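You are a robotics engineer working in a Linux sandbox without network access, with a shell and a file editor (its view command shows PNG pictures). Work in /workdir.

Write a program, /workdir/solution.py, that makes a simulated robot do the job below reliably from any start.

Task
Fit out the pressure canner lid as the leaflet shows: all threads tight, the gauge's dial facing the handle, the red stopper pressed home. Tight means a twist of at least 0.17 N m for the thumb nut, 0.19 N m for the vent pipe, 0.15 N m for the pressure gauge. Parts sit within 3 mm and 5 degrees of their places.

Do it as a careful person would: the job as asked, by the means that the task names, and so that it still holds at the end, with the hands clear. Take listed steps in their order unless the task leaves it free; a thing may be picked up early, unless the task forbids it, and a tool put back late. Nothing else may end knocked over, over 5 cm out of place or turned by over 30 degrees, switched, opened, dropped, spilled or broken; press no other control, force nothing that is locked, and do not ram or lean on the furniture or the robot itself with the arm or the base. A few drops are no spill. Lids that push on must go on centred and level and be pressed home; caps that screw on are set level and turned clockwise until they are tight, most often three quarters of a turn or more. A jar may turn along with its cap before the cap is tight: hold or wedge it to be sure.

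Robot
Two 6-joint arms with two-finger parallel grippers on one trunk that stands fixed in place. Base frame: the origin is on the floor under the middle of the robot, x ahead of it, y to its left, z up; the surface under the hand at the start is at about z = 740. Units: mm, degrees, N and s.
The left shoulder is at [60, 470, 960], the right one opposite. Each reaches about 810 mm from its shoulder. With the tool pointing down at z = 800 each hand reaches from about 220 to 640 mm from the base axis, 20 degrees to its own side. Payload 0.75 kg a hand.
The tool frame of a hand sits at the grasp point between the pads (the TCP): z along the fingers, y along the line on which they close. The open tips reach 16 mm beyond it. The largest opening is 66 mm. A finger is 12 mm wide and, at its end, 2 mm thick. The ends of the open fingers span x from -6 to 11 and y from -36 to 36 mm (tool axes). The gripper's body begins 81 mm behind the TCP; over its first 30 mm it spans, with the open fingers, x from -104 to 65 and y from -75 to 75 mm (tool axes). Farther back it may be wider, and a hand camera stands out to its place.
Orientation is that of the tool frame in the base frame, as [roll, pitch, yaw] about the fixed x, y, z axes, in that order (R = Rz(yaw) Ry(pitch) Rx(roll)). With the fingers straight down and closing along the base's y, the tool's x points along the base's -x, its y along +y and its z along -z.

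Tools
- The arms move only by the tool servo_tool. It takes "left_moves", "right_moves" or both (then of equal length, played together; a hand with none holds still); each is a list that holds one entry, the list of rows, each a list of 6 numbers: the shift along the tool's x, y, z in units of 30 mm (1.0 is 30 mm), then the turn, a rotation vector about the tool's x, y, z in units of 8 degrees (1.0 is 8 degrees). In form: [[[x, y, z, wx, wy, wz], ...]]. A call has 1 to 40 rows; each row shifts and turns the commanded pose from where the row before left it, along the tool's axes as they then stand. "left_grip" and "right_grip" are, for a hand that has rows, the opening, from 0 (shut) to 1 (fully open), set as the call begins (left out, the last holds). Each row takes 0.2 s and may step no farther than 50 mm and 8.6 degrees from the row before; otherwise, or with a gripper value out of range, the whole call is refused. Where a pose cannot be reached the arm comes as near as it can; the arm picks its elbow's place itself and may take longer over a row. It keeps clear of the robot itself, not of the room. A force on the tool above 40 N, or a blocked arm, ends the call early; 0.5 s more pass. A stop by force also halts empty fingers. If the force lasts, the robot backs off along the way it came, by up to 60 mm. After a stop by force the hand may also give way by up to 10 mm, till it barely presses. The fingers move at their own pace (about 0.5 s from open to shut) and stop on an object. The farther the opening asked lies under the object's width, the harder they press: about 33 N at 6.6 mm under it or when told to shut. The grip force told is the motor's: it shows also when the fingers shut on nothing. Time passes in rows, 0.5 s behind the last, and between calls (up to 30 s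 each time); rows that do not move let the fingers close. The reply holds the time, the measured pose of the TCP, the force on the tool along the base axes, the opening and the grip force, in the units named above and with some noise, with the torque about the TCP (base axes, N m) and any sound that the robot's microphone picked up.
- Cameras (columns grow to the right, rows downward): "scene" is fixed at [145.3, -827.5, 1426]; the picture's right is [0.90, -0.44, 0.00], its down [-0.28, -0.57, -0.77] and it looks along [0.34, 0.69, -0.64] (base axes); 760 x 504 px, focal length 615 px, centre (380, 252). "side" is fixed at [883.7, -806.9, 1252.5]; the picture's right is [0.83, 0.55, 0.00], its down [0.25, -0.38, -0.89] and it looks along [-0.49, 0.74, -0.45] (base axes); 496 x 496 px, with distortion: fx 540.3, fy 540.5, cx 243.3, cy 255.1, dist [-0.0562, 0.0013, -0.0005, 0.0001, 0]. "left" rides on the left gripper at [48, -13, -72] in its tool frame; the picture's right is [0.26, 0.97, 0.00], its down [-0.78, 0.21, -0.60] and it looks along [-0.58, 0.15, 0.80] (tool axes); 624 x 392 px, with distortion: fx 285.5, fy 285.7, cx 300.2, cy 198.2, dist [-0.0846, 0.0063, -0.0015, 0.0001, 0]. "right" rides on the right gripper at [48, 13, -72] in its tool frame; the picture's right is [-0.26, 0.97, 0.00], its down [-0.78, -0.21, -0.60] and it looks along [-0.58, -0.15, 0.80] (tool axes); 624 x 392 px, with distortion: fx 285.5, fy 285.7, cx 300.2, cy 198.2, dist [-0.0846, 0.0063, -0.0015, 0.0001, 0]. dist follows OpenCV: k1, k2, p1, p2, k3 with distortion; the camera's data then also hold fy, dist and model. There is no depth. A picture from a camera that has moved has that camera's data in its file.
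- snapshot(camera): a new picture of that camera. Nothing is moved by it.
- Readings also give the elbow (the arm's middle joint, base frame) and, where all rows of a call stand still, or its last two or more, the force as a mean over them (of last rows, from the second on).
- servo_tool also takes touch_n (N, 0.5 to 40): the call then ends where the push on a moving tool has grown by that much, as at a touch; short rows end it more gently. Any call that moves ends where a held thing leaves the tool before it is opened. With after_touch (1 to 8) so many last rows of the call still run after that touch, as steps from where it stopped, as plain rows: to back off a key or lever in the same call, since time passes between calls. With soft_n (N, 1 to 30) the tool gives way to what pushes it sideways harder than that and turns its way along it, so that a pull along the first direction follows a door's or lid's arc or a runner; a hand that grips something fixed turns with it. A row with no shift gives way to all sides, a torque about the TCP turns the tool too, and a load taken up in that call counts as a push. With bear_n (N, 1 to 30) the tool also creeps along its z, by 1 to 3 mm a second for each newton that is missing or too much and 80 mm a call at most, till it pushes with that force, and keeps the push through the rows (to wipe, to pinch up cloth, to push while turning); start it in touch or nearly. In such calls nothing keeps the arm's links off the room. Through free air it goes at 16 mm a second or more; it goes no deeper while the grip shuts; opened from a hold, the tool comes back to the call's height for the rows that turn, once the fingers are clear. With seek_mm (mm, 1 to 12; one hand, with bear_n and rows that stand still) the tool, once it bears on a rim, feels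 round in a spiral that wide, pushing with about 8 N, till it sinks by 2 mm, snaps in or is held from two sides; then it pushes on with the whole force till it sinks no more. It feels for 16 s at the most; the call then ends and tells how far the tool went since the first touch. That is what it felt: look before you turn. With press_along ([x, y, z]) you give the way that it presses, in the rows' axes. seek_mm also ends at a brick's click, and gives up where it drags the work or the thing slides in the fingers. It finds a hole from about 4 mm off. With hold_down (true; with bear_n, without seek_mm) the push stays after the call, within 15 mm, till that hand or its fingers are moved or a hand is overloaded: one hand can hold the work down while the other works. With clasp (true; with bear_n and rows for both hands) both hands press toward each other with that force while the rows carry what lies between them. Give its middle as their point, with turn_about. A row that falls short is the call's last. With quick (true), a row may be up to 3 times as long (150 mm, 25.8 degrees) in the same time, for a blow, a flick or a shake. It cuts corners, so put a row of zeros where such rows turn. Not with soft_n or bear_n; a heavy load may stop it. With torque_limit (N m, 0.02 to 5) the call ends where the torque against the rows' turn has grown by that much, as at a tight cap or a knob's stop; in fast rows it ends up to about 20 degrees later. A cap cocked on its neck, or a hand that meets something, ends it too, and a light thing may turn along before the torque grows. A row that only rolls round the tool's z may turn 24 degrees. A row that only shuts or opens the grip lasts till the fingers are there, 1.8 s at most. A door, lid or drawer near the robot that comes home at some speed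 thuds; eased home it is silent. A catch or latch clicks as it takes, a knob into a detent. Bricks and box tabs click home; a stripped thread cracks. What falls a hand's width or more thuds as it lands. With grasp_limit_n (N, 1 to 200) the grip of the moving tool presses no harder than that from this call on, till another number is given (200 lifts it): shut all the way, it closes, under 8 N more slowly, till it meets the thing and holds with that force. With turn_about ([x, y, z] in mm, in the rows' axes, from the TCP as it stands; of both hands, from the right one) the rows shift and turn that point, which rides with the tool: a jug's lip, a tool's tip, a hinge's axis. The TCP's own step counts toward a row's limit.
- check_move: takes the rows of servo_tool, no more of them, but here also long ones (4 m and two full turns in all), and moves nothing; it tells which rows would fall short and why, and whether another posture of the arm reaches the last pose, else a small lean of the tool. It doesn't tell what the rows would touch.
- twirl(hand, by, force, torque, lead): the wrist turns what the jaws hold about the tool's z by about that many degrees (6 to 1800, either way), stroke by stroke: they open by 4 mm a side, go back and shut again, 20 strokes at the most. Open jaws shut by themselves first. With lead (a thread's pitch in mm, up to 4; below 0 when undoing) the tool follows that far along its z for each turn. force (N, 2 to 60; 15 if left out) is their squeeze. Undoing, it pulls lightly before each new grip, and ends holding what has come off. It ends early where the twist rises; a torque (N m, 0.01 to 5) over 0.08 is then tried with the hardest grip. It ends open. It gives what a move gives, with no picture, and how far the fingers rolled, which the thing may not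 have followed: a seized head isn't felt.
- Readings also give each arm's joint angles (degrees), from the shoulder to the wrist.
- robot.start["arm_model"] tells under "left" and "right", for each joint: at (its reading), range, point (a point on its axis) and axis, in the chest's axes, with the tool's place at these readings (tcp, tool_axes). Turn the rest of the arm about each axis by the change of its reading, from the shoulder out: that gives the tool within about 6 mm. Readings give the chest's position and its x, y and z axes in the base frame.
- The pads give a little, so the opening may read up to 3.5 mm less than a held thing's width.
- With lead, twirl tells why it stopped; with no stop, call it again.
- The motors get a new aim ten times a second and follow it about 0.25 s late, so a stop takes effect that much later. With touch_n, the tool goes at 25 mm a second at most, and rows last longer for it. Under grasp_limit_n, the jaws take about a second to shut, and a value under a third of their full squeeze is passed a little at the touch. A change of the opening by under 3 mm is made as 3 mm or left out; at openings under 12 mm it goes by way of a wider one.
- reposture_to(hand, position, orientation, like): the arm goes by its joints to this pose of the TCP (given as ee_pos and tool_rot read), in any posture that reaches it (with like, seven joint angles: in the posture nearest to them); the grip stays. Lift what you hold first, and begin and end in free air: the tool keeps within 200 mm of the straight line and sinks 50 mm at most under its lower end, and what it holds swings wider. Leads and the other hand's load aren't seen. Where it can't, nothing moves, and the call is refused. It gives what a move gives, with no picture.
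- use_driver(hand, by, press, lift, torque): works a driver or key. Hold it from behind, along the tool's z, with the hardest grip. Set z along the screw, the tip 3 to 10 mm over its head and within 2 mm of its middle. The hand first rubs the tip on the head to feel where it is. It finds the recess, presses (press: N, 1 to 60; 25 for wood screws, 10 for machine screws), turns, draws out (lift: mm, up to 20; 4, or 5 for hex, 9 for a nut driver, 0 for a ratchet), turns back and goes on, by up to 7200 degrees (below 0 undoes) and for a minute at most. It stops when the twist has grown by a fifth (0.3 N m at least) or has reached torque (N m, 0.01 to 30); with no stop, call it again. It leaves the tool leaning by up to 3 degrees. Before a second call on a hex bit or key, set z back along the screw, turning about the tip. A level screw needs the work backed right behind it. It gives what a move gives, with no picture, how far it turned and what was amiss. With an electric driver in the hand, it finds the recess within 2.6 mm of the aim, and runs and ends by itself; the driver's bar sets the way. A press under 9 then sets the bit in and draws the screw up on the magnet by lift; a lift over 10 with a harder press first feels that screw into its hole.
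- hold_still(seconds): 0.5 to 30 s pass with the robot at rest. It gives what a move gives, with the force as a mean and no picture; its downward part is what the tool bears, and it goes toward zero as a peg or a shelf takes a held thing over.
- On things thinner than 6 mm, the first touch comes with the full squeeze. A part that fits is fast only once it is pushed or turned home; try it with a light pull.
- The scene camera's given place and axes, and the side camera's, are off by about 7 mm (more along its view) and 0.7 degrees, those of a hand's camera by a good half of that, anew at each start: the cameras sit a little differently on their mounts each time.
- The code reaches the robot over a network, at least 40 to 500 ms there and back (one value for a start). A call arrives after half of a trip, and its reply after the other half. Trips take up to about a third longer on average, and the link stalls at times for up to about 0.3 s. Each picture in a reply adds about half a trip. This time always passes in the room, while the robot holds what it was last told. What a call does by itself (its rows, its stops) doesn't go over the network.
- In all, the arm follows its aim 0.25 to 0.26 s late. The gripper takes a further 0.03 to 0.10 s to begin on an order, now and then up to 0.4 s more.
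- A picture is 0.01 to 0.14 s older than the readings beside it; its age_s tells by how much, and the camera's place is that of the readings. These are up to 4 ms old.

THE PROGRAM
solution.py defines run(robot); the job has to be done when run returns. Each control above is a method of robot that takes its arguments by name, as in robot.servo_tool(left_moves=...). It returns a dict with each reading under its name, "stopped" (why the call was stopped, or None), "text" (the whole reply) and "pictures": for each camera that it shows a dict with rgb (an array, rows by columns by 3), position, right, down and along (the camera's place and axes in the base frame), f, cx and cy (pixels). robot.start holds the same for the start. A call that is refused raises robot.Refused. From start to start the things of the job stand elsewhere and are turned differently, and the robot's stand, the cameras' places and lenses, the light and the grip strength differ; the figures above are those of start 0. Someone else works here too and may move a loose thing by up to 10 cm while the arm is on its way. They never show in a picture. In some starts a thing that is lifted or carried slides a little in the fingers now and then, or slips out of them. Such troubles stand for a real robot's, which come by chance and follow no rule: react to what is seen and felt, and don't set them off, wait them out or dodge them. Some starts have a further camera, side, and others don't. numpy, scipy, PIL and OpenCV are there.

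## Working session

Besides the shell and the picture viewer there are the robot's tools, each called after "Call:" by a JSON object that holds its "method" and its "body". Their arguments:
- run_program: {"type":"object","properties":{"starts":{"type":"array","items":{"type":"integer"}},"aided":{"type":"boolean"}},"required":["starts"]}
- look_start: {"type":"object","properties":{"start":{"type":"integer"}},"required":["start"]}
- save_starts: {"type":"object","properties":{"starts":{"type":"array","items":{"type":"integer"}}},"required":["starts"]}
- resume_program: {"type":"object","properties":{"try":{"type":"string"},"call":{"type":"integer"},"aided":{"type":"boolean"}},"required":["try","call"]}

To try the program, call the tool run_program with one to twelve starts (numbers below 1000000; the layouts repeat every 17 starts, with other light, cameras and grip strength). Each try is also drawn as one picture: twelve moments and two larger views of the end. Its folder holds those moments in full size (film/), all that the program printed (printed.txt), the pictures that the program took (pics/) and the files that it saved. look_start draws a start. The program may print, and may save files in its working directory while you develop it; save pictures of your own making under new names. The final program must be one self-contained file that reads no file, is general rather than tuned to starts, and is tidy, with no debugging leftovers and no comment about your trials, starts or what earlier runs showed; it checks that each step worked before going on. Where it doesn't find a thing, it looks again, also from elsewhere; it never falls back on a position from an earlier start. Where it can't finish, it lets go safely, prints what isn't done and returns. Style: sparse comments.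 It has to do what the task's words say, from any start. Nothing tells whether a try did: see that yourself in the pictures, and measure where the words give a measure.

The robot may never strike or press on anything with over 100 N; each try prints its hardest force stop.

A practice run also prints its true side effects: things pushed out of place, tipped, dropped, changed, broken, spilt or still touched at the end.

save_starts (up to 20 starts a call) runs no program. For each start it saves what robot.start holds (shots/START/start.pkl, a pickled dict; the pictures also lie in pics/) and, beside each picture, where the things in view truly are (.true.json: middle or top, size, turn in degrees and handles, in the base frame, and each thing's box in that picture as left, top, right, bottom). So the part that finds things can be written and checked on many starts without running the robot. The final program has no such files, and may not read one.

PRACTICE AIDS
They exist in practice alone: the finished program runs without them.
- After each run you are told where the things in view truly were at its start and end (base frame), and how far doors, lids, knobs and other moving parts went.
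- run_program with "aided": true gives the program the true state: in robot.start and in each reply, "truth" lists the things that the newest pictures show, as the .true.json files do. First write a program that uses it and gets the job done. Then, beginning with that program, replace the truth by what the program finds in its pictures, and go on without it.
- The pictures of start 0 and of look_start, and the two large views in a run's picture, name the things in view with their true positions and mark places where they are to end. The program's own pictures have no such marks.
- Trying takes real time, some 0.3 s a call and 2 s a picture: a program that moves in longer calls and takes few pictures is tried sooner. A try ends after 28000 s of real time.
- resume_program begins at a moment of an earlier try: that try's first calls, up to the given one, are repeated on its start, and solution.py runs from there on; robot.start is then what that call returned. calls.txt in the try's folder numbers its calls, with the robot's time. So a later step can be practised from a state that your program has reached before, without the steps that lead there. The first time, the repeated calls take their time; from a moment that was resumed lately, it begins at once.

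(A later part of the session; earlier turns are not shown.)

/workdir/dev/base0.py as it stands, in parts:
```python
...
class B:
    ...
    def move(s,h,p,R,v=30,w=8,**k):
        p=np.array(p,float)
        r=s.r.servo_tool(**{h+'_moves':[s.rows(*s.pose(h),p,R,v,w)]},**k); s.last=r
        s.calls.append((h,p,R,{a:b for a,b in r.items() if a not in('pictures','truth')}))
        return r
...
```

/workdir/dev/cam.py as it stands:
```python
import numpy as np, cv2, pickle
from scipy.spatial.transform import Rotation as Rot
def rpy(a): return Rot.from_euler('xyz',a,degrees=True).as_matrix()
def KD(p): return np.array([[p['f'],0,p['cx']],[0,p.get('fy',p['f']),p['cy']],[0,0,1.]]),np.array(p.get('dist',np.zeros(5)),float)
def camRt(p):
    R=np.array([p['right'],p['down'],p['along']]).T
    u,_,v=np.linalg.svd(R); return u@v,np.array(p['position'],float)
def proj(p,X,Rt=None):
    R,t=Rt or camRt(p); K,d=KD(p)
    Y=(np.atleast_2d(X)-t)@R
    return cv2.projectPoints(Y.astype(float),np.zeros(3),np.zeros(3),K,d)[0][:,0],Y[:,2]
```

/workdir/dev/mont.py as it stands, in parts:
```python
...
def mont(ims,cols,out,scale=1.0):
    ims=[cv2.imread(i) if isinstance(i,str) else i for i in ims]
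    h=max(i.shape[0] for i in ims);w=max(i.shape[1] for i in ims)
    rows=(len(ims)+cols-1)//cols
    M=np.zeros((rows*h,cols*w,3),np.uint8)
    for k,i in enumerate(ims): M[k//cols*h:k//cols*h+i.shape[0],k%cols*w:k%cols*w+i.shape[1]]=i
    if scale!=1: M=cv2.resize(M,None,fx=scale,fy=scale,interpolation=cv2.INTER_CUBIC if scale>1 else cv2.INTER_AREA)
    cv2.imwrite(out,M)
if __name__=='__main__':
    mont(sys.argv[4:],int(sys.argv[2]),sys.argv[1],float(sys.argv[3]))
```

View /workdir/v/a.png

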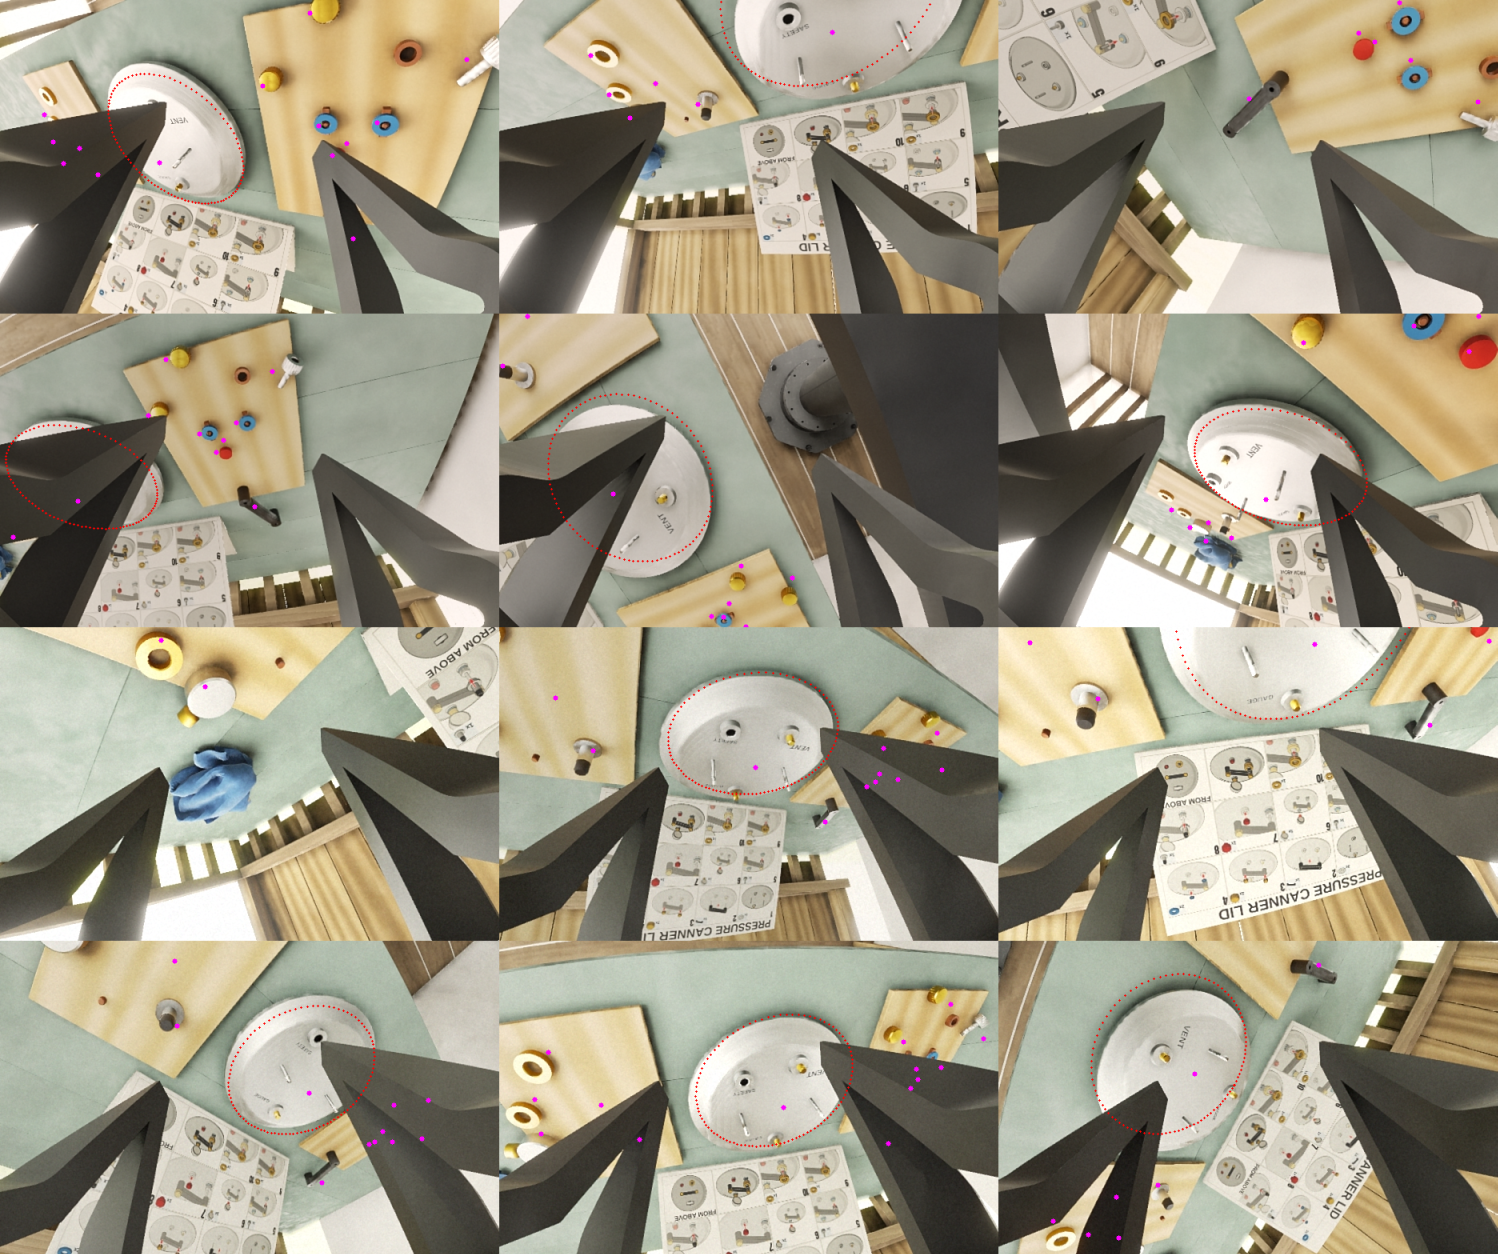

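```bash
cd /workdir; cat > dev/sfm.py <<'E'
import sys; sys.path.insert(0,'dev')
from cam import *
import scipy.sparse as sp, scipy.sparse.linalg as spl
def skew(v):
    S=np.zeros(v.shape[:-1]+(3,3)); S[...,0,1]=-v[...,2];S[...,0,2]=v[...,1];S[...,1,0]=v[...,2];S[...,1,2]=-v[...,0];S[...,2,0]=-v[...,1];S[...,2,1]=v[...,0]; return S
def fmask(ims):
    g=np.array([i.max(2) for i in ims]).astype(np.float32)
    sat=np.array([i.max(2).astype(int)-i.min(2) for i in ims])
    m=((np.percentile(g,75,axis=0)<150)&(np.percentile(sat,80,axis=0)<18)).astype(np.uint8)
    return cv2.dilate(cv2.morphologyEx(m,cv2.MORPH_OPEN,np.ones((3,3))),np.ones((13,13)))
def feats(p,mask):
    g=cv2.cvtColor(p['rgb'],cv2.COLOR_RGB2GRAY)
    s=cv2.SIFT_create(1500,contrastThreshold=0.02,enable_precise_upscale=True)
    k,d=s.detectAndCompute(g,(1-mask)*255)
    u=np.array([a.pt for a in k]); K,D=KD(p)
    n=cv2.undistortPointsIter(u[:,None],K,D,None,None,(3,30,1e-8))[:,0]
    d=np.sqrt(d/d.sum(1,keepdims=True))
    return u,n,d.astype(np.float32)
def build(run):
    L=pickle.load(open(run+'/log.pkl','rb')); log=L['log']
    M={h:fmask([p['rgb'] for c,p,r in log if c==h]) for h in('left','right')}
    F=[feats(p,M[c]) for c,p,r in log]; P=[camRt(p) for c,p,r in log]
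    par={}
    def find(a):
        while par.setdefault(a,a)!=a: par[a]=par[par[a]]; a=par[a]
        return a
    for i in range(len(log)):
        for j in range(i):
            S=F[i][2]@F[j][2].T; o=np.argpartition(-S,1,axis=1)[:,:2]; r=np.arange(len(S))
            d1=np.sqrt(np.maximum(2-2*S[r,o[:,0]],0));d2=np.sqrt(np.maximum(2-2*S[r,o[:,1]],0))
            ok=(d1<0.75*d2)&(S.argmax(0)[o[:,0]]==r); a=r[ok];b=o[ok,0]
            if len(a)<15: continue
            E,m=cv2.findEssentialMat(F[i][1][a],F[j][1][b],np.eye(3),cv2.RANSAC,0.999,0.8/285)
            if m is None or m.sum()<15: continue
            m=m[:,0]>0
            va=np.c_[F[i][1][a],np.ones(len(a))]@P[i][0].T; vb=np.c_[F[j][1][b],np.ones(len(a))]@P[j][0].T
            t=P[i][1]-P[j][1]; n=np.cross(t,va); n/=np.linalg.norm(n,axis=1)[:,None]
            m&=np.abs((n*vb).sum(1)/np.linalg.norm(vb,axis=1))<0.2
            if m.sum()<15: continue
            for x,y in zip(a[m],b[m]): par[find((i,tuple(F[i][0][x])))]=find((j,tuple(F[j][0][y])))
    tr={}
    for a in list(par): tr.setdefault(find(a),[]).append(a)
    N=[{tuple(u):n for u,n in zip(f[0],f[1])} for f in F]
    ob=[];X=[]
    for t in tr.values():
        ids=[a[0] for a in t]
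        if len(set(ids))<len(ids) or len(t)<3: continue
        A=np.zeros((3,3));b=np.zeros(3)
        for i,u in t:
            v=P[i][0]@np.r_[N[i][u],1]; v/=np.linalg.norm(v); Q=np.eye(3)-np.outer(v,v); A+=Q;b+=Q@P[i][1]
        if np.linalg.eigvalsh(A)[0]/len(t)<0.01: continue
        x=np.linalg.solve(A,b)
        if min((x-P[i][1])@P[i][0][:,2] for i,u in t)<80: continue
        for i,u in t: ob.append((i,len(X),*N[i][u]))
        X.append(x)
    return L,P,np.array(X),np.array(ob)
def ba(P0,X,ob,iters=40):
    R=np.array([p[0] for p in P0]);t=np.array([p[1] for p in P0]);R0=R.copy();t0=t.copy();X=X.copy()
    ci=ob[:,0].astype(int);pi=ob[:,1].astype(int);n=len(R);m=len(ob)
    for it in range(iters):
        c=max(0.6,20*0.8**it)
        d=X[pi]-t[ci];Y=np.einsum('nji,nj->ni',R[ci],d)
        r=(Y[:,:2]/Y[:,2:]-ob[:,2:])*285
        Jy=np.zeros((m,2,3));Jy[:,0,0]=Jy[:,1,1]=1/Y[:,2];Jy[:,:,2]=-Y[:,:2]/Y[:,2:]**2;Jy*=285
        Jx=Jy@R[ci].transpose(0,2,1);Jw=Jx@skew(d)
        e=np.linalg.norm(r,axis=1);w=np.sqrt(1/(1+(e/c)**2))/0.4
        J=np.concatenate([Jw,-Jx,Jx],2)*w[:,None,None]
        cols=np.concatenate([6*ci[:,None]+np.arange(6),6*n+3*pi[:,None]+np.arange(3)],1)
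        J=sp.csr_matrix((J.ravel(),(np.repeat(np.arange(2*m),9),np.repeat(cols,2,0).ravel())),shape=(2*m,6*n+3*len(X)))
        pw=np.r_[np.tile([1/0.1**2]*3+[1/30**2]*3,n),np.full(3*len(X),1e-4)]
        pr=np.r_[np.c_[Rot.from_matrix(R@R0.transpose(0,2,1)).as_rotvec(),t-t0].ravel(),np.zeros(3*len(X))]
        H=(J.T@J+sp.diags(pw)).tocsr(); g=J.T@(r*w[:,None]).ravel()+pw*pr
        k=6*n; Hp=H[k:,k:].tobsr((3,3)); Hi=sp.bsr_matrix((np.linalg.inv(Hp.data),Hp.indices,Hp.indptr)); W=H[:k,k:]
        WH=W@Hi; S=(H[:k,:k]-WH@W.T).toarray(); dc=-np.linalg.solve(S,g[:k]-WH@g[k:]); dp=-Hi@(g[k:]+W.T@dc)
        dc=dc.reshape(n,6);R=Rot.from_rotvec(dc[:,:3]).as_matrix()@R;t=t+dc[:,3:];X+=dp.reshape(-1,3)
    print('med',np.median(e),'inl',(e<1.5).mean(),m,len(X))
    return R,t,X,e
if __name__=='__main__':
    for run in sys.argv[1:]:
        L,P,X,ob=build(run); R,t,X,e=ba(P,X,ob)
        cnt=np.bincount(ob[e<1.5,0].astype(int),minlength=len(P))
        pickle.dump((R,t,X,ob,e,cnt),open(run+'/ba.pkl','wb'))
        np.set_printoptions(precision=1,suppress=True,linewidth=200)
        for i,(c,p,r) in enumerate(L['log']):
            if i%3==0 and run==sys.argv[1]: print(c,cnt[i],np.array(r[c+'_joint angles']),t[i]-P[i][1],Rot.from_matrix(R[i]@P[i][0].T).as_rotvec(degrees=True))
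E
time python3 dev/sfm.py runs/003_start3 runs/003_start7
```

```text
med 0.33111176034461676 inl 0.8694335049984853 6602 921
left 92 [ 25.1   7.2   0.  108.5  22.7  59.3 -16.1] [-1.3 -4.4  0.8] [-2.5 -1.1  3. ]
left 11 [55.1 21.9  0.  83.6 -6.7 86.5 89.8] [-3.7 -1.   3.5] [-3.5  1.5  1.4]
left 117 [ 66.   40.2   0.   48.6 -21.   69.8  27.6] [-1.5 -1.6 -1.4] [-2.7  1.7  0.1]
left 127 [ 51.3  -2.2   0.  121.4 -16.3  38.5  38.8] [-1.9 -2.8  1.1] [-3.1  0.9  1.8]
left 53 [27.2 20.1  0.  79.1 -6.1 56.4 74.7] [2.8 0.7 4.8] [-3.5 -0.3  1.1]
left 104 [30.4 35.9  0.  68.2 29.1 49.8 28.4] [4.5 0.8 5.3] [-3.  -0.4  2.4]
left 59 [ 31.1  -6.8   0.  109.9  -7.8  73.5   2.1] [-2.5 -0.9 -2.6] [-3.4 -0.4  1.1]
left 47 [ 31.4  13.7   0.  109.6  10.4  48.4   6.3] [-1.3 -2.8 -0.4] [-2.7 -0.9  2.8]
left 4 [54.2 25.2  0.  73.4 20.  70.5 94.8] [-19.6   6.1   1.8] [-4.2 -2.1  1.4]
left 163 [ 34.6  20.4   0.   85.8 -33.7  53.3 -25.1] [-0.7  3.5 -5.6] [-3.6 -0.1  0.6]
left 49 [ 26.3  20.3   0.   96.   27.5  64.7 -60.9] [-3.6 -2.3 -0.9] [-2.6 -1.3  3.2]
left 68 [ 52.3   8.9   0.  111.5  11.5  27.2 -31.1] [-0.6 -2.1 -0.4] [-3.   0.1  2.9]
right 38 [ 33.1   7.2   0.  112.1 -37.5  46.4  93. ] [ 1.7 -0.5 -1.2] [ 3.3 -0.3 -1.4]
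right 74 [ 49.   16.4   0.   80.4 -10.3  84.4 -10.1] [-2.1  0.7 -3. ] [ 3.5  0.3 -1.2]
right 136 [ 54.6   9.3   0.  102.7  -9.4  49.7  21.8] [-1.   4.3 -2.7] [ 3.4  0.2 -1.8]
right 68 [ 55.7   9.6   0.  104.2 -18.2  50.5 108.3] [ 0.8  1.9 -0.5] [ 3.2  0.5 -1.7]
right 174 [ 44.9  24.7   0.   80.2 -12.8  52.3  36.4] [ 1.7  2.1 -0.6] [ 3.5 -0.2 -1.5]
right 14 [ 53.   14.8   0.  102.2   5.3  47.1  86. ] [2.7 1.8 1.9] [ 3.1  0.2 -2.5]
right 73 [ 27.4  27.2   0.   61.9   6.1  91.6 -29.8] [-3.7 -1.5 -6.5] [ 3.5 -1.4 -1.5]
right 47 [ 60.6  13.    0.  103.9 -13.8  37.8 114.8] [1.7 3.4 1.4] [ 3.1  0.8 -2. ]
right 103 [51.  14.3  0.  90.   4.4 66.7 33.4] [-0.9  3.7 -0. ] [ 3.3  0.2 -2.1]
right 109 [ 15.3  16.1   0.   84.3  14.9  59.4 -18.5] [ 2.5 -0.6 -0.3] [ 3.1 -1.6 -2.3]
right 143 [ 65.4  25.4   0.   74.1 -24.1  47.2 113.3] [2.5 3.1 3.8] [ 3.   1.3 -0.8]
right 48 [ 42.9   7.4   0.   99.5   4.4  63.6 -18.1] [-1.1  2.6 -3.8] [ 3.5 -0.3 -2. ]
med 0.32596912059841165 inl 0.869526017516744 7764 1083
real	1m45.930s
user	3m10.590s
sys	0m2.916s
```

```bash
cd /workdir; python3 - <<'E'
import sys; sys.path.insert(0,'dev')
from cam import *
np.set_printoptions(precision=4,suppress=True,linewidth=200)
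d=pickle.load(open('shots/3/start.pkl','rb'))
for h in('left','right'):
    m=d['arm_model'][h]; q=np.radians(m['at']); P=np.array(m['point']);A=np.array(m['axis']);T=np.array(m['tcp']);TA=np.array(m['tool_axes']).T
    # undo to zero
    for j in range(7):
        if j==2: continue
        R=Rot.from_rotvec(-q[j]*A[j]/np.linalg.norm(A[j])).as_matrix()
        P[j+1:]=(P[j+1:]-P[j])@R.T+P[j];A[j+1:]=A[j+1:]@R.T;T=R@(T-P[j])+P[j];TA=R@TA
    print(h);print(np.c_[P,A]);print(T,TA)
    p=d['pictures'][h];R,t=camRt(p);Rt=rpy(d[h+'_tool_rot'])
    print((t-d[h+'_ee_pos'])@Rt,(Rt.T@R).T)
E
```

```text
left
[[ 60.     470.     -48.1      0.       0.      -1.    ]
 [ 60.     470.      -0.       0.       1.       0.    ]
 [ 60.     470.      -0.       0.       0.       0.    ]
 [119.5946 469.9963 299.9705   0.       1.       0.    ]
 [119.5208 469.9685 499.9266   0.0001   0.      -0.9999]
 [119.5839 469.9547 599.9081   0.0001   1.       0.    ]
 [119.6019 470.0229 704.6188   0.       0.0001  -1.    ]]
[119.4796 469.9631 799.6266] [[ 1.      0.0009 -0.0008]
 [-0.0009  1.     -0.0001]
 [ 0.0008  0.0001  1.    ]]
[ 48.4431 -14.3439 -73.3247] [[ 0.2564  0.9666 -0.0002]
 [-0.7759  0.2057 -0.5963]
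 [-0.5764  0.153   0.8027]]
right
[[  60.     -470.      -48.        0.        0.        1.    ]
 [  60.     -470.        0.       -0.        1.        0.    ]
 [  60.     -470.        0.        0.        0.        0.    ]
 [ 119.5194 -469.9841  300.0275   -0.        1.       -0.    ]
 [ 119.5731 -470.0049  500.071    -0.       -0.        1.    ]
 [ 119.6022 -469.9757  600.0624   -0.0001    1.       -0.    ]
 [ 119.555  -469.9922  704.7776   -0.        0.        1.    ]]
[ 119.5168 -469.9986  799.7917] [[ 1.     -0.0008 -0.0008]
 [ 0.0009  1.      0.    ]
 [ 0.0008  0.      1.    ]]
[ 49.081   13.5467 -72.1862] [[-0.2561  0.9667 -0.0012]
 [-0.7754 -0.2062 -0.5968]
 [-0.5772 -0.1519  0.8024]]
```

```bash
cd /workdir; python3 - <<'E'
import sys; sys.path.insert(0,'dev')
from cam import *; from mont import mont
np.set_printoptions(precision=2,suppress=True,linewidth=200)
ims=[]
for s in range(17):
  d=pickle.load(open(f'shots/{s}/start.pkl','rb'));o=[]
  for h in('left','right'):
    p=d['pictures'][h];R,t=camRt(p);Rt=rpy(d[h+'_tool_rot'])
    o+=[(t-d[h+'_ee_pos'])@Rt,Rot.from_matrix(Rt.T@R).as_rotvec(degrees=True)]
  print(s,*o)
  if s<12: ims.append(d['pictures']['left']['rgb'][70:200,160:440,::-1])
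mont(ims,3,'v/a.png',2)
E
```

```text
0 [ 47.29 -12.3  -72.92] [-31.12 -23.91  72.44] [ 48.11  12.08 -72.35] [-25.68 -33.35 100.82]
1 [ 48.09 -14.28 -73.35] [-31.11 -23.99  72.52] [ 48.95  13.09 -71.93] [-25.61 -33.41 100.83]
2 [ 47.21 -12.59 -72.85] [-31.12 -23.96  72.52] [ 48.54  12.21 -72.14] [-25.66 -33.34 100.78]
3 [ 48.44 -14.34 -73.32] [-31.14 -23.95  72.42] [ 49.08  13.55 -72.19] [-25.75 -33.33 100.82]
4 [ 49.23 -12.7  -73.1 ] [-31.23 -24.02  72.44] [ 47.98  13.34 -72.29] [-25.8  -33.34 100.78]
5 [ 48.82 -11.79 -73.13] [-31.08 -23.97  72.33] [ 47.58  12.64 -72.09] [-25.7  -33.42 100.71]
6 [ 48.18 -11.95 -73.12] [-31.26 -23.91  72.36] [ 47.96  12.24 -72.36] [-25.75 -33.35 100.77]
7 [ 49.18 -11.42 -73.23] [-31.07 -24.    72.41] [ 47.73  12.67 -72.03] [-25.6  -33.42 100.74]
8 [ 47.67 -12.35 -72.93] [-31.18 -23.89  72.35] [ 48.12  12.39 -72.35] [-25.64 -33.26 100.77]
9 [ 47.83 -11.77 -73.35] [-31.28 -23.98  72.27] [ 48.15  12.17 -72.1 ] [-25.76 -33.42 100.7 ]
10 [ 48.07 -13.67 -73.32] [-31.19 -24.08  72.5 ] [ 48.98  12.78 -71.85] [-25.76 -33.41 100.87]
11 [ 49.02 -11.45 -73.06] [-31.14 -23.87  72.44] [ 47.64  12.41 -72.26] [-25.7  -33.2  100.79]
12 [ 47.35 -12.52 -73.24] [-31.18 -23.96  72.53] [ 48.61  12.28 -72.35] [-25.69 -33.37 100.81]
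13 [ 47.12 -13.12 -73.12] [-31.1  -23.96  72.49] [ 48.98  12.74 -71.98] [-25.61 -33.38 100.77]
14 [ 49.02 -12.08 -72.74] [-31.03 -24.02  72.38] [ 47.86  13.26 -72.35] [-25.54 -33.44 100.77]
15 [ 47.15 -12.14 -73.32] [-31.08 -24.01  72.37] [ 48.56  12.05 -72.05] [-25.63 -33.35 100.75]
16 [ 48.37 -14.05 -73.04] [-31.2  -23.95  72.4 ] [ 48.53  13.24 -72.45] [-25.74 -33.35 100.84]
```

View /workdir/v/a.png

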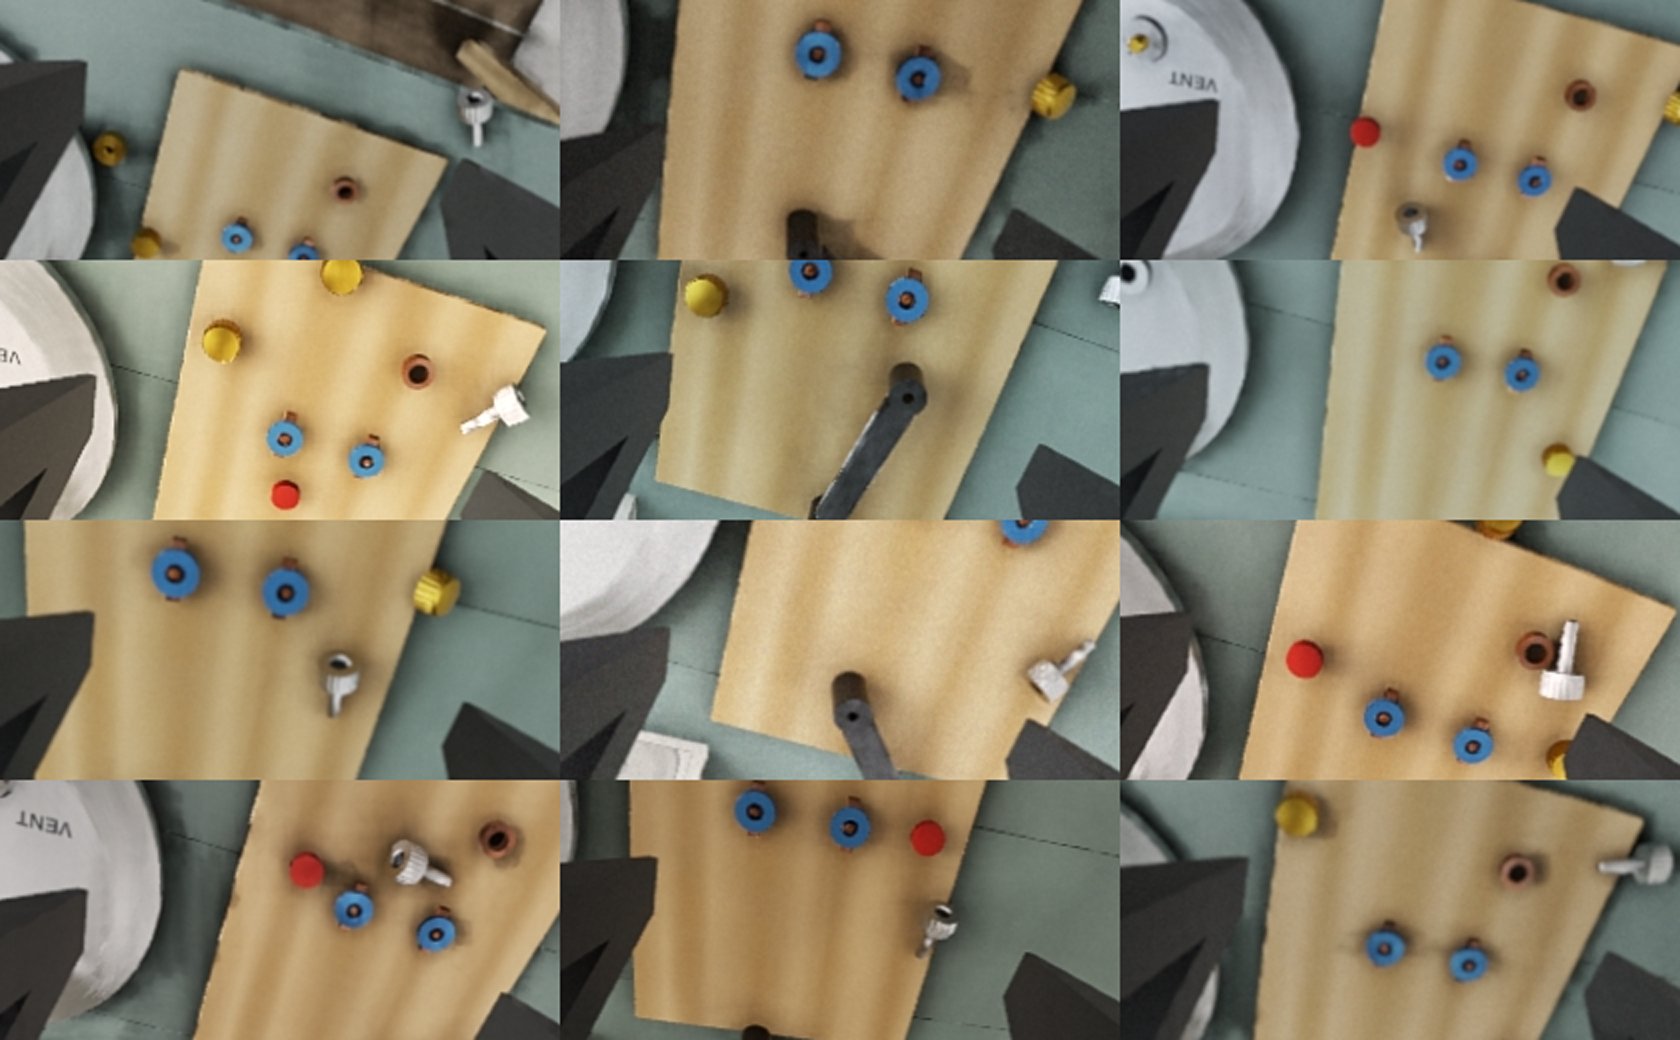

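```bash
cd /workdir; cat > dev/kin.py <<'E'
import sys; sys.path.insert(0,'dev')
from cam import *
def chain(h):
    s=1 if h=='left' else -1
    P=np.array([[60,470*s,960],[60,470*s,960],[119.55,470*s,1260],[119.55,470*s,1460],[119.55,470*s,1560],[119.55,470*s,1664.7]],float)
    A=np.array([[0,0,-s],[0,1,0],[0,1,0],[0,0,-s],[0,1,0],[0,0,-s]],float)
    return P,A,np.array([119.55,470*s,1759.7])
def fk(h,q):
    P,A,T=chain(h); R=np.eye(3)
    for j in range(6):
        Q=Rot.from_rotvec(q[j]*A[j],degrees=True).as_matrix()
        P[j+1:]=(P[j+1:]-P[j])@Q.T+P[j];A[j+1:]=A[j+1:]@Q.T;T=Q@(T-P[j])+P[j];R=Q@R
    return T,R,P,A
def q6(r,h): return np.array(r[h+'_joint angles'])[[0,1,3,4,5,6]]
E
python3 - <<'E'
import sys; sys.path.insert(0,'dev')
from kin import *
from scipy.optimize import least_squares
np.set_printoptions(precision=2,suppress=True,linewidth=200)
for run in('runs/003_start3','runs/003_start7'):
  L=pickle.load(open(run+'/log.pkl','rb')); R,t,X,ob,e,cnt=pickle.load(open(run+'/ba.pkl','rb'))
  for i,(c,p,r) in enumerate(L['log']):
    if i%6: continue
    T,Rq,P,A=fk(c,q6(r,c)); Rt=rpy(r[c+'_tool_rot']);Rc,tc=camRt(p)
    print(c,T-r[c+'_ee_pos'],Rot.from_matrix(Rq@Rt.T).as_rotvec(degrees=True),(tc-r[c+'_ee_pos'])@Rt,Rot.from_matrix(Rt.T@Rc).as_rotvec(degrees=True))
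E
```

```text
left [-0.38 -0.12  0.32] [ 0.04 -0.01 -0.05] [ 47.56 -14.4  -72.37] [-31.15 -24.01  72.32]
left [0.04 0.04 0.4 ] [ 0.01  0.03 -0.07] [ 46.64 -13.96 -73.15] [-31.2  -23.96  72.39]
left [ 0.02 -0.01 -0.23] [-0.08  0.08 -0.01] [ 48.79 -14.27 -73.06] [-31.15 -24.02  72.38]
left [ 0.02 -0.4   0.22] [-0.03 -0.02 -0.03] [ 47.86 -13.48 -72.94] [-31.24 -23.87  72.5 ]
left [ 0.42  0.25 -0.34] [ 0.02  0.09 -0.07] [ 49.25 -14.26 -72.61] [-31.16 -24.01  72.38]
left [ 0.12  0.18 -0.2 ] [ 0.02 -0.05 -0.13] [ 46.94 -13.09 -72.52] [-31.1  -24.06  72.48]
right [-0.09  0.54  0.61] [-0.01  0.03  0.08] [ 48.97  13.44 -72.33] [-25.84 -33.36 100.66]
right [-0.1  -0.22 -0.05] [-0.04 -0.02  0.01] [ 48.64  13.54 -71.93] [-25.79 -33.4  100.66]
right [-0.08 -0.24 -0.67] [-0.    0.01  0.01] [ 49.26  13.42 -71.78] [-25.85 -33.38 100.75]
right [ 0.04 -0.07 -0.14] [-0.04  0.07  0.02] [ 48.17  13.67 -72.38] [-25.7  -33.39 100.73]
right [ 0.1   0.09 -0.02] [0.02 0.01 0.1 ] [ 49.13  13.14 -71.8 ] [-25.69 -33.36 100.84]
right [-0.05  0.54  0.03] [0.11 0.   0.11] [ 48.99  13.02 -71.83] [-25.77 -33.28 100.97]
left [-0.08 -0.28  0.32] [-0.    0.01 -0.09] [ 49.45 -12.36 -73.81] [-31.12 -24.01  72.29]
left [ 0.48  0.21 -0.18] [0.06 0.04 0.03] [ 48.33 -11.53 -73.63] [-31.23 -24.04  72.46]
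left [ 0.25 -0.01  0.05] [-0.03  0.07  0.03] [ 49.78 -12.22 -73.48] [-31.   -24.05  72.37]
left [0.37 0.21 0.01] [ 0.    0.02 -0.03] [ 47.66 -11.54 -74.02] [-31.24 -23.9   72.5 ]
left [-0.13  0.03  0.03] [ 0.03  0.07 -0.03] [ 48.07 -11.63 -73.64] [-31.2  -23.98  72.33]
left [-0.14  0.42 -0.04] [ 0.06  0.   -0.15] [ 49.13 -12.93 -73.47] [-31.13 -24.2   72.16]
right [-0.52  0.07  0.12] [ 0.02 -0.01  0.09] [ 47.63  13.55 -71.96] [-25.76 -33.4  100.73]
right [ 0.3  -0.58  0.06] [-0.07  0.02  0.  ] [ 48.32  11.26 -72.21] [-25.49 -33.35 100.57]
right [-0.23  0.6   0.55] [ 0.06 -0.01  0.07] [ 47.76  13.22 -71.6 ] [-25.68 -33.45 100.67]
right [0.13 0.04 0.24] [ 0.03 -0.01 -0.01] [ 47.91  12.83 -72.18] [-25.62 -33.33 100.85]
right [ 0.09 -0.24 -0.15] [-0.07  0.02 -0.01] [ 47.76  11.88 -71.41] [-25.69 -33.38 100.7 ]
right [-0.05  0.15 -0.01] [-0.05 -0.02  0.09] [ 47.94  12.69 -72.4 ] [-25.54 -33.38 100.87]
```

```bash
cd /workdir; cat > dev/fit1.py <<'E'
import sys; sys.path.insert(0,'dev')
from kin import *
from scipy.optimize import least_squares
np.set_printoptions(precision=2,suppress=True,linewidth=200)
CAM={'left':(np.array([48,-13,-72.]),Rot.from_rotvec([-31.15,-23.97,72.41],degrees=True).as_matrix()),'right':(np.array([48,13,-72.]),Rot.from_rotvec([-25.69,-33.36,100.78],degrees=True).as_matrix())}
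def tau(T,R,P,A):
    ms=[(0.8,(P[1]+P[2])/2,1),(0.4,P[2]*.6+P[3]*.4,2),(0.4,(P[3]+P[4])/2,3),(0.3,(P[4]+P[5])/2,4),(0.6,T-110*R[:,2]+10*R[:,0],5)]
    return np.array([sum(np.cross(c-P[j],[0,0,-9.8*m])@A[j] for m,c,k in ms if k>=j)/1000 for j in range(6)])
for run in sys.argv[1:]:
  L=pickle.load(open(run+'/log.pkl','rb')); Rb,tb,X,ob,e,cnt=pickle.load(open(run+'/ba.pkl','rb'))
  D=[];prev={}
  for i,(c,p,r) in enumerate(L['log']):
    q=q6(r,c);T,R,P,A=fk(c,q);dirn=np.sign(q-prev.get(c,q));prev[c]=q
    if cnt[i]>40: D.append((c=='right',c,q,np.array(r[c+'_ee_pos'])-T,rpy(r[c+'_tool_rot'])@R.T,tau(T,R,P,A),Rb[i],tb[i],dirn))
  for name,use in(('offs',[1,0,0,0]),('offs+grav',[1,1,0,0]),('+backlash',[1,1,1,0]),('+gravsign',[1,1,0,1])):
    def res(x):
        G=Rot.from_rotvec(x[:3],degrees=True).as_matrix();o=[]
        for k,c,q,dT,dR,ta,R_,t_,dirn in D:
            y=x[7+30*k:37+30*k]
            dq=y[:6]+use[1]*y[6:12]*ta+use[2]*y[12:18]*dirn+use[3]*y[18:24]*np.tanh(ta/0.1)
            T,R,_,_=fk(c,q+dq);T=T+dT;R=dR@R
            tc=T+R@(CAM[c][0]+y[24:27]);Rc=R@Rot.from_rotvec(y[27:30],degrees=True).as_matrix()@CAM[c][1]
            t2=(G@(t_-[450,0,900]))*(1+x[6]/100)+[450,0,900]+x[3:6]
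            o.append(np.r_[tc-t2,5*Rot.from_matrix(Rc@(G@R_).T).as_rotvec(degrees=True)])
        return np.r_[np.ravel(o),x*0.1]
    s=least_squares(res,np.zeros(67),loss='soft_l1',max_nfev=15); r=s.fun[:-67].reshape(-1,6)
    print(name,'rms',np.sqrt(np.median(r**2,0))*1.48/[1,1,1,5,5,5],'G',s.x[:7])
    for k in(0,1): print('   ',*[v for v,u in zip(s.x[7+30*k:37+30*k].reshape(5,6),use+[1]) if u])
E
time python3 dev/fit1.py runs/003_start3 runs/003_start7
```

```text
offs rms [0.67 0.59 0.85 0.12 0.11 0.1 ] G [-0.02  0.05  0.12  4.91  1.11 -1.73 -0.52]
    [-1.11 -0.43  0.29  3.11 -2.08  0.11] [ 0.93 -0.88  4.05 -0.44  0.11  0.42]
    [-0.8  -0.24  0.02  2.44 -2.07  0.21] [ 0.34  0.17  6.68 -0.01 -0.28  0.14]
offs+grav rms [0.68 0.54 0.79 0.1  0.11 0.1 ] G [-0.01 -0.03  0.12  5.07  1.26 -0.47 -0.5 ]
    [-1.11 -0.65  0.31  3.06 -2.01  0.11] [-0.    0.02 -0.02 -0.13 -0.14 -3.71] [ 0.89 -0.89  3.71 -0.46  0.13  0.43]
    [-0.78 -0.28  0.08  2.42 -1.95  0.22] [-0.    0.01 -0.04 -0.7  -0.69  0.47] [ 0.24  0.16  5.88  0.01 -0.32  0.14]
+backlash rms [0.58 0.6  0.86 0.09 0.12 0.09] G [-0.   -0.02  0.14  4.99  1.41 -0.57 -0.55]
    [-1.1  -0.69  0.35  3.06 -2.06  0.13] [-0.    0.02 -0.01 -0.   -0.   -3.02] [-0.   -0.05 -0.07  0.06  0.01  0.03] [ 0.84 -0.89  3.63 -0.46  0.13  0.42]
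    [-0.76 -0.2   0.11  2.45 -1.96  0.23] [-0.   -0.   -0.04 -0.56 -0.86  0.89] [-0.   -0.   -0.04  0.04 -0.04  0.03] [ 0.14  0.17  5.99  0.02 -0.34  0.12]
+gravsign rms [0.73 0.52 0.78 0.1  0.11 0.1 ] G [-0.01 -0.03  0.13  5.08  1.33 -0.39 -0.51]
    [-1.12 -0.33  0.15  3.05 -2.01  0.12] [ 0.    0.02 -0.01 -0.1   0.43  0.29] [-0.   -0.33  0.15 -0.   -0.13 -0.45] [ 0.9  -0.9   3.69 -0.45  0.14  0.43]
    [-0.77 -0.13  0.05  2.42 -1.95  0.22] [-0.    0.01 -0.04  0.08 -0.47 -0.18] [-0.   -0.13  0.05 -0.17 -0.05 -0.03] [ 0.25  0.16  5.88  0.01 -0.31  0.13]
offs rms [0.34 0.46 0.58 0.06 0.12 0.06] G [ 0.04  0.59  1.76 -0.63  2.21 -1.36  0.24]
    [-0.3  -0.44  0.19  1.11  0.21  1.46] [ 3.35 -1.83 -3.49  0.14 -0.09 -0.65]
    [-0.21 -0.27 -0.08  0.84  0.5  -2.19] [-4.92 -4.01  6.79 -0.35 -0.15 -0.03]
offs+grav rms [0.34 0.41 0.58 0.05 0.08 0.05] G [ 0.03  0.53  1.78 -0.19  2.34 -0.54  0.24]
    [-0.33 -0.45  0.05  1.07  0.23  1.46] [ 0.   -0.    0.03 -0.29 -0.08 -0.75] [ 3.35 -1.85 -3.8   0.13 -0.08 -0.64]
    [-0.21 -0.16 -0.56  0.8   0.6  -2.2 ] [ 0.   -0.01  0.1  -0.43 -0.44 -1.76] [-5.07 -4.02  6.36 -0.33 -0.2  -0.06]
+backlash rms [0.32 0.4  0.54 0.05 0.08 0.05] G [ 0.04  0.53  1.78 -0.2   2.41 -0.65  0.21]
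    [-0.33 -0.47  0.13  1.08  0.21  1.46] [ 0.    0.    0.01 -0.29 -0.01 -0.3 ] [-0.01 -0.02 -0.01  0.01  0.02  0.02] [ 3.31 -1.83 -3.82  0.13 -0.08 -0.64]
    [-0.21 -0.1  -0.71  0.81  0.59 -2.2 ] [ 0.   -0.02  0.14 -0.42 -0.52 -1.61] [-0.01  0.01  0.    0.   -0.01  0.01] [-5.12 -4.01  6.38 -0.33 -0.2  -0.07]
+gravsign rms [0.33 0.43 0.58 0.06 0.1  0.05] G [ 0.03  0.52  1.77 -0.2   2.3  -0.53  0.23]
    [-0.33 -0.22  0.02  1.08  0.22  1.46] [ 0.   -0.    0.03 -0.46 -0.22 -0.11] [ 0.   -0.22  0.02  0.04  0.03 -0.05] [ 3.34 -1.85 -3.79  0.13 -0.09 -0.64]
    [-0.21 -0.09 -0.3   0.79  0.61 -2.2 ] [ 0.   -0.01  0.11 -0.4  -0.13 -0.13] [-0.   -0.09 -0.3  -0.   -0.07 -0.19] [-5.07 -4.02  6.37 -0.34 -0.2  -0.06]
real	1m9.933s
user	1m19.203s
sys	0m0.141s
```

```bash
cd /workdir; cat >> dev/kin.py <<'E'
def jac(T,P,A): return np.vstack([np.cross(A,T-P).T,A.T])
def ik(h,p,R,q):
    q=q.copy()
    for i in range(20):
        T,Rq,P,A=fk(h,q); e=np.r_[p-T,Rot.from_matrix(R@Rq.T).as_rotvec()]
        if np.abs(e).max()<1e-6: break
        q+=np.degrees(np.linalg.solve(jac(T,P,A),e))
    return q
def tau(T,R,P,A):
    ms=[(0.8,(P[1]+P[2])/2,1),(0.4,P[2]*.6+P[3]*.4,2),(0.4,(P[3]+P[4])/2,3),(0.3,(P[4]+P[5])/2,4),(0.6,T-110*R[:,2]+10*R[:,0],5)]
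    return np.array([sum(np.cross(c-P[j],[0,0,-9.8*m])@A[j] for m,c,k in ms if k>=j)/1000 for j in range(6)])
E
python3 - <<'E'
import sys; sys.path.insert(0,'dev')
from kin import *
np.set_printoptions(precision=2,suppress=True,linewidth=200)
for run in('runs/003_start3','runs/003_start7'):
  L=pickle.load(open(run+'/log.pkl','rb')); last=L['start']
  cmd={h:(np.array(last[h+'_ee_pos']),rpy(last[h+'_tool_rot'])) for h in('left','right')}
  D={'left':[],'right':[]}
  for h,p,R,r in L['calls']:
    p0,R0=np.array(last[h+'_ee_pos']),rpy(last[h+'_tool_rot']); pc,Rc=cmd[h]
    cmd[h]=(pc+Rc@R0.T@(p-p0),Rc@R0.T@R)
    q=ik(h,np.array(r[h+'_ee_pos']),rpy(r[h+'_tool_rot']),q6(r,h)); qc=ik(h,*cmd[h],q)
    T,Rq,P,A=fk(h,q); J=jac(T,P,A); ta=J[:3].T@r[h+'_ft_force']/1000+J[3:].T@r[h+'_ft_torque']
    D[h].append((qc-q,ta,np.sign(q-q6(last,h)),tau(T,Rq,P,A),q-q6(last,h))); last=r
  for h in D:
    d=np.array(D[h])
    if run[-1]=='3' and h=='left':
        for x in d[:14]: print(x[0],x[1],x[4].round())
    for j in range(6):
        c=np.linalg.lstsq(np.c_[d[:,0,j],np.ones(len(d)),d[:,3,j]],d[:,1,j],rcond=None)[0]; rs=np.std(np.c_[d[:,0,j],np.ones(len(d)),d[:,3,j]]@c-d[:,1,j])
        A=np.c_[d[:,2,j],np.ones(len(d)),d[:,3,j],d[:,2,j]*abs(d[:,3,j])]
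        c2=np.linalg.lstsq(A,d[:,0,j],rcond=None)[0]
        print(h,j,'tau=',c,'%.3f'%rs,'lag=',c2,'%.2f'%np.std(A@c2-d[:,0,j]),'meanabs %.2f'%np.mean(abs(d[:,0,j])))
E
```

```text
[-0.15  0.36  0.45  0.41 -0.25 -0.41] [ 0.13 -1.62 -1.29  0.21  0.14 -0.03] [-15.   4.  20.  23. -30. -56.]
[-0.08  0.28 -0.41  0.19  0.38  0.38] [-0.12  1.42  3.66 -0.01  2.72 -0.03] [ 30.  27. -57. -22.  34. 123.]
[-0.22  0.15  0.68 -0.13 -0.9  -0.24] [ 0.69 -2.41 -1.68  0.2  -0.39  0.03] [ -0.   1.   5.  -9. -33.  -5.]
[ 0.26 -1.22  0.59 -0.08  0.43  0.09] [ 0.14  0.53 -3.14  0.   -2.87 -0.  ] [  0. -13.  27.   1.  26. -13.]
[-0.04 -0.66  0.3   0.16 -0.22  0.51] [-0.37  0.02 -2.27  0.2  -1.14 -0.05] [-29. -37.  41.  35. -37. -56.]
[-0.08  0.56 -1.06  0.28  0.36 -0.29] [-1.08  0.93  3.3   0.38  2.13  0.04] [ 42.  40. -54. -56.   8.  31.]
[-0.3   0.18 -0.61  0.67  0.23 -0.41] [-0.58  1.56  4.08  0.31  3.26  0.02] [ -2.  16. -22.   7.  12. -36.]
[-0.26 -0.71  0.06  0.02  0.62  0.34] [-0.57  1.3  -1.68  0.1  -1.66 -0.06] [-34. -47.  70.  60. -28. -43.]
[ 0.06  0.24 -0.33 -0.99  0.17 -0.2 ] [-0.58  1.05  3.29  0.23  2.15  0.03] [ -4.  35. -54. -51.  48. -12.]
[ 0.19 -0.58  0.01 -0.23  0.15  0.16] [-0.04  0.21 -2.71 -0.13 -1.41  0.09] [ 24. -30.  57.  -5. -51.  66.]
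[-0.01  0.59 -0.8  -0.09  0.41 -0.03] [ 0.16  0.61  3.1  -0.12  1.82 -0.03] [-25.  14. -35.  19.  38. -47.]
[-0.18  0.39 -0.63  0.47  0.21  0.33] [ 0.84  1.51  3.98 -0.06  2.6  -0.04] [ 29.  24. -23.   6.   3.  57.]
[-0.04 -1.08 -0.04 -0.56 -0.54  0.19] [0.04 1.89 1.03 0.18 0.27 0.04] [-29. -16.  16. -15. -23.  26.]
[ 0.05  0.21 -0.17 -0.15 -0.02 -0.08] [ 1.05  0.94  3.65 -0.05  2.31  0.02] [   6.   12.   -4.   23.    5. -116.]
left 0 tau= [-0.91 -0.18  0.  ] 0.696 lag= [ 0.09 -0.07  0.    0.  ] 0.12 meanabs 0.14
left 1 tau= [-0.18 -0.64  0.16] 0.845 lag= [ 0.54  0.4  -0.09  0.02] 0.27 meanabs 0.56
left 2 tau= [-4.97 -3.44  0.91] 1.430 lag= [ 0.02  0.7  -0.21  0.1 ] 0.25 meanabs 0.42
left 3 tau= [-0.06  0.07  0.47] 0.173 lag= [0.24 0.03 0.1  0.06] 0.39 meanabs 0.39
left 4 tau= [2.08 0.29 0.7 ] 1.792 lag= [ 0.21  0.12 -0.98 -0.04] 0.29 meanabs 0.34
left 5 tau= [0.03 0.01 1.97] 0.046 lag= [ 0.22  0.05  0.64 -0.57] 0.35 meanabs 0.34
right 0 tau= [-0.4  -0.15  0.  ] 0.592 lag= [0.03 0.04 0.   0.  ] 0.15 meanabs 0.13
right 1 tau= [ 0.2  -1.05  0.23] 0.904 lag= [ 0.46  0.41 -0.04  0.01] 0.43 meanabs 0.60
right 2 tau= [-5.35 -8.58  2.17] 1.434 lag= [ 1.5  -0.07 -0.04 -0.3 ] 0.39 meanabs 0.50
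right 3 tau= [-0.04  0.02  0.33] 0.245 lag= [ 0.09 -0.4   1.17  1.49] 0.38 meanabs 0.47
right 4 tau= [2.21 0.53 1.95] 1.796 lag= [ 0.14  0.01 -0.76 -0.09] 0.34 meanabs 0.34
right 5 tau= [ 0.01 -0.    1.07] 0.048 lag= [ 0.12  0.12 -5.63  0.14] 0.29 meanabs 0.29
left 0 tau= [ 0.29 -0.13  0.  ] 0.616 lag= [ 0.04 -0.03  0.    0.  ] 0.20 meanabs 0.17
left 1 tau= [ 0.18 -0.24  0.11] 0.642 lag= [ 0.8   0.83 -0.13 -0.04] 0.58 meanabs 0.66
left 2 tau= [-2.65 -6.76  1.66] 2.322 lag= [ 0.09  0.33 -0.16  0.07] 0.64 meanabs 0.65
left 3 tau= [-0.02  0.05  0.21] 0.232 lag= [ 0.17  0.15 -0.38 -0.2 ] 0.39 meanabs 0.35
left 4 tau= [0.22 0.14 0.48] 2.033 lag= [ 0.25  0.23 -0.76 -0.56] 0.42 meanabs 0.43
left 5 tau= [0.05 0.01 1.1 ] 0.041 lag= [ 0.22 -0.1  -1.64 -1.44] 0.31 meanabs 0.31
right 0 tau= [-0.57  0.    0.  ] 0.576 lag= [0.07 0.04 0.   0.  ] 0.18 meanabs 0.17
right 1 tau= [-0.12 -0.47  0.18] 0.584 lag= [ 0.29  0.25 -0.09  0.06] 0.27 meanabs 0.65
right 2 tau= [-4.34 -4.55  1.45] 2.050 lag= [ 1.79  0.29 -0.05 -0.39] 0.38 meanabs 0.44
right 3 tau= [-0.11  0.03  0.21] 0.171 lag= [ 0.25 -0.32  0.19 -0.06] 0.33 meanabs 0.43
right 4 tau= [-0.15  0.55 -4.8 ] 1.892 lag= [ 0.11 -0.07 -1.05 -0.08] 0.28 meanabs 0.31
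right 5 tau= [0.01 0.01 0.88] 0.056 lag= [0.12 0.07 5.11 5.57] 0.33 meanabs 0.31
```

```bash
cd /workdir; cp dev/base0.py solution.py; cat >> solution.py <<'E'
def run(robot):
    b=B(robot); h='left'; np.set_printoptions(precision=1,suppress=True,linewidth=200)
    out=[]
    tgt=np.array([430,200,830.])
    b.move(h,tgt,D,left_grip=0)
    c=np.zeros(3)
    def step(ds,tag,**k):
        nonlocal c
        ds=np.atleast_2d(ds); c=c+ds.sum(0)
        r=robot.servo_tool(left_moves=[[list(D.T@d/30)+[0,0,0] for d in ds]],**k); b.last=r
        out.append((tag,c.copy(),{a:v for a,v in r.items() if a not in('pictures','truth')}))
    for i in range(2): step([0,0,0],'z')
    for ax in range(3):
        e=np.eye(3)[ax]
        for s,n in((1,6),(-1,12),(1,6)):
            for i in range(n): step(e*s*2,'s%d'%ax)
    rng=np.random.default_rng(0)
    for i in range(6):
        d=rng.normal(size=3); d*=30/np.linalg.norm(d)
        step([d],'far'); step([-d/3]*3,'back')
        step([[0,0,0]]*3,'wait')
        P=[np.array([1,0.,1])*a*(-1)**k for k,a in enumerate([5,4,3,2,1.5,1,0.5,0])]
        step(np.diff([np.zeros(3)]+P,axis=0),'dither')
    r=robot.hold_still(seconds=10); out.append(('hold',c.copy(),{a:v for a,v in r.items() if a not in('pictures','truth')}))
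    step([[0,0,-10]]*8,'touch',touch_n=5); print(b.last['text'])
    for i in range(2): step([0,0,0],'z')
    for i in range(6): step([0,0,-2],'press')
    for i in range(10): step([0,0,2],'up')
    step([[0,0,0]]*10,'bear',bear_n=8); print(b.last['text'])
    for i in range(2): step([0,0,0],'z')
    step([[0,0,10]]*3,'up')
    pickle.dump(out,open('log.pkl','wb'))
E
```

```text
(no output)
```

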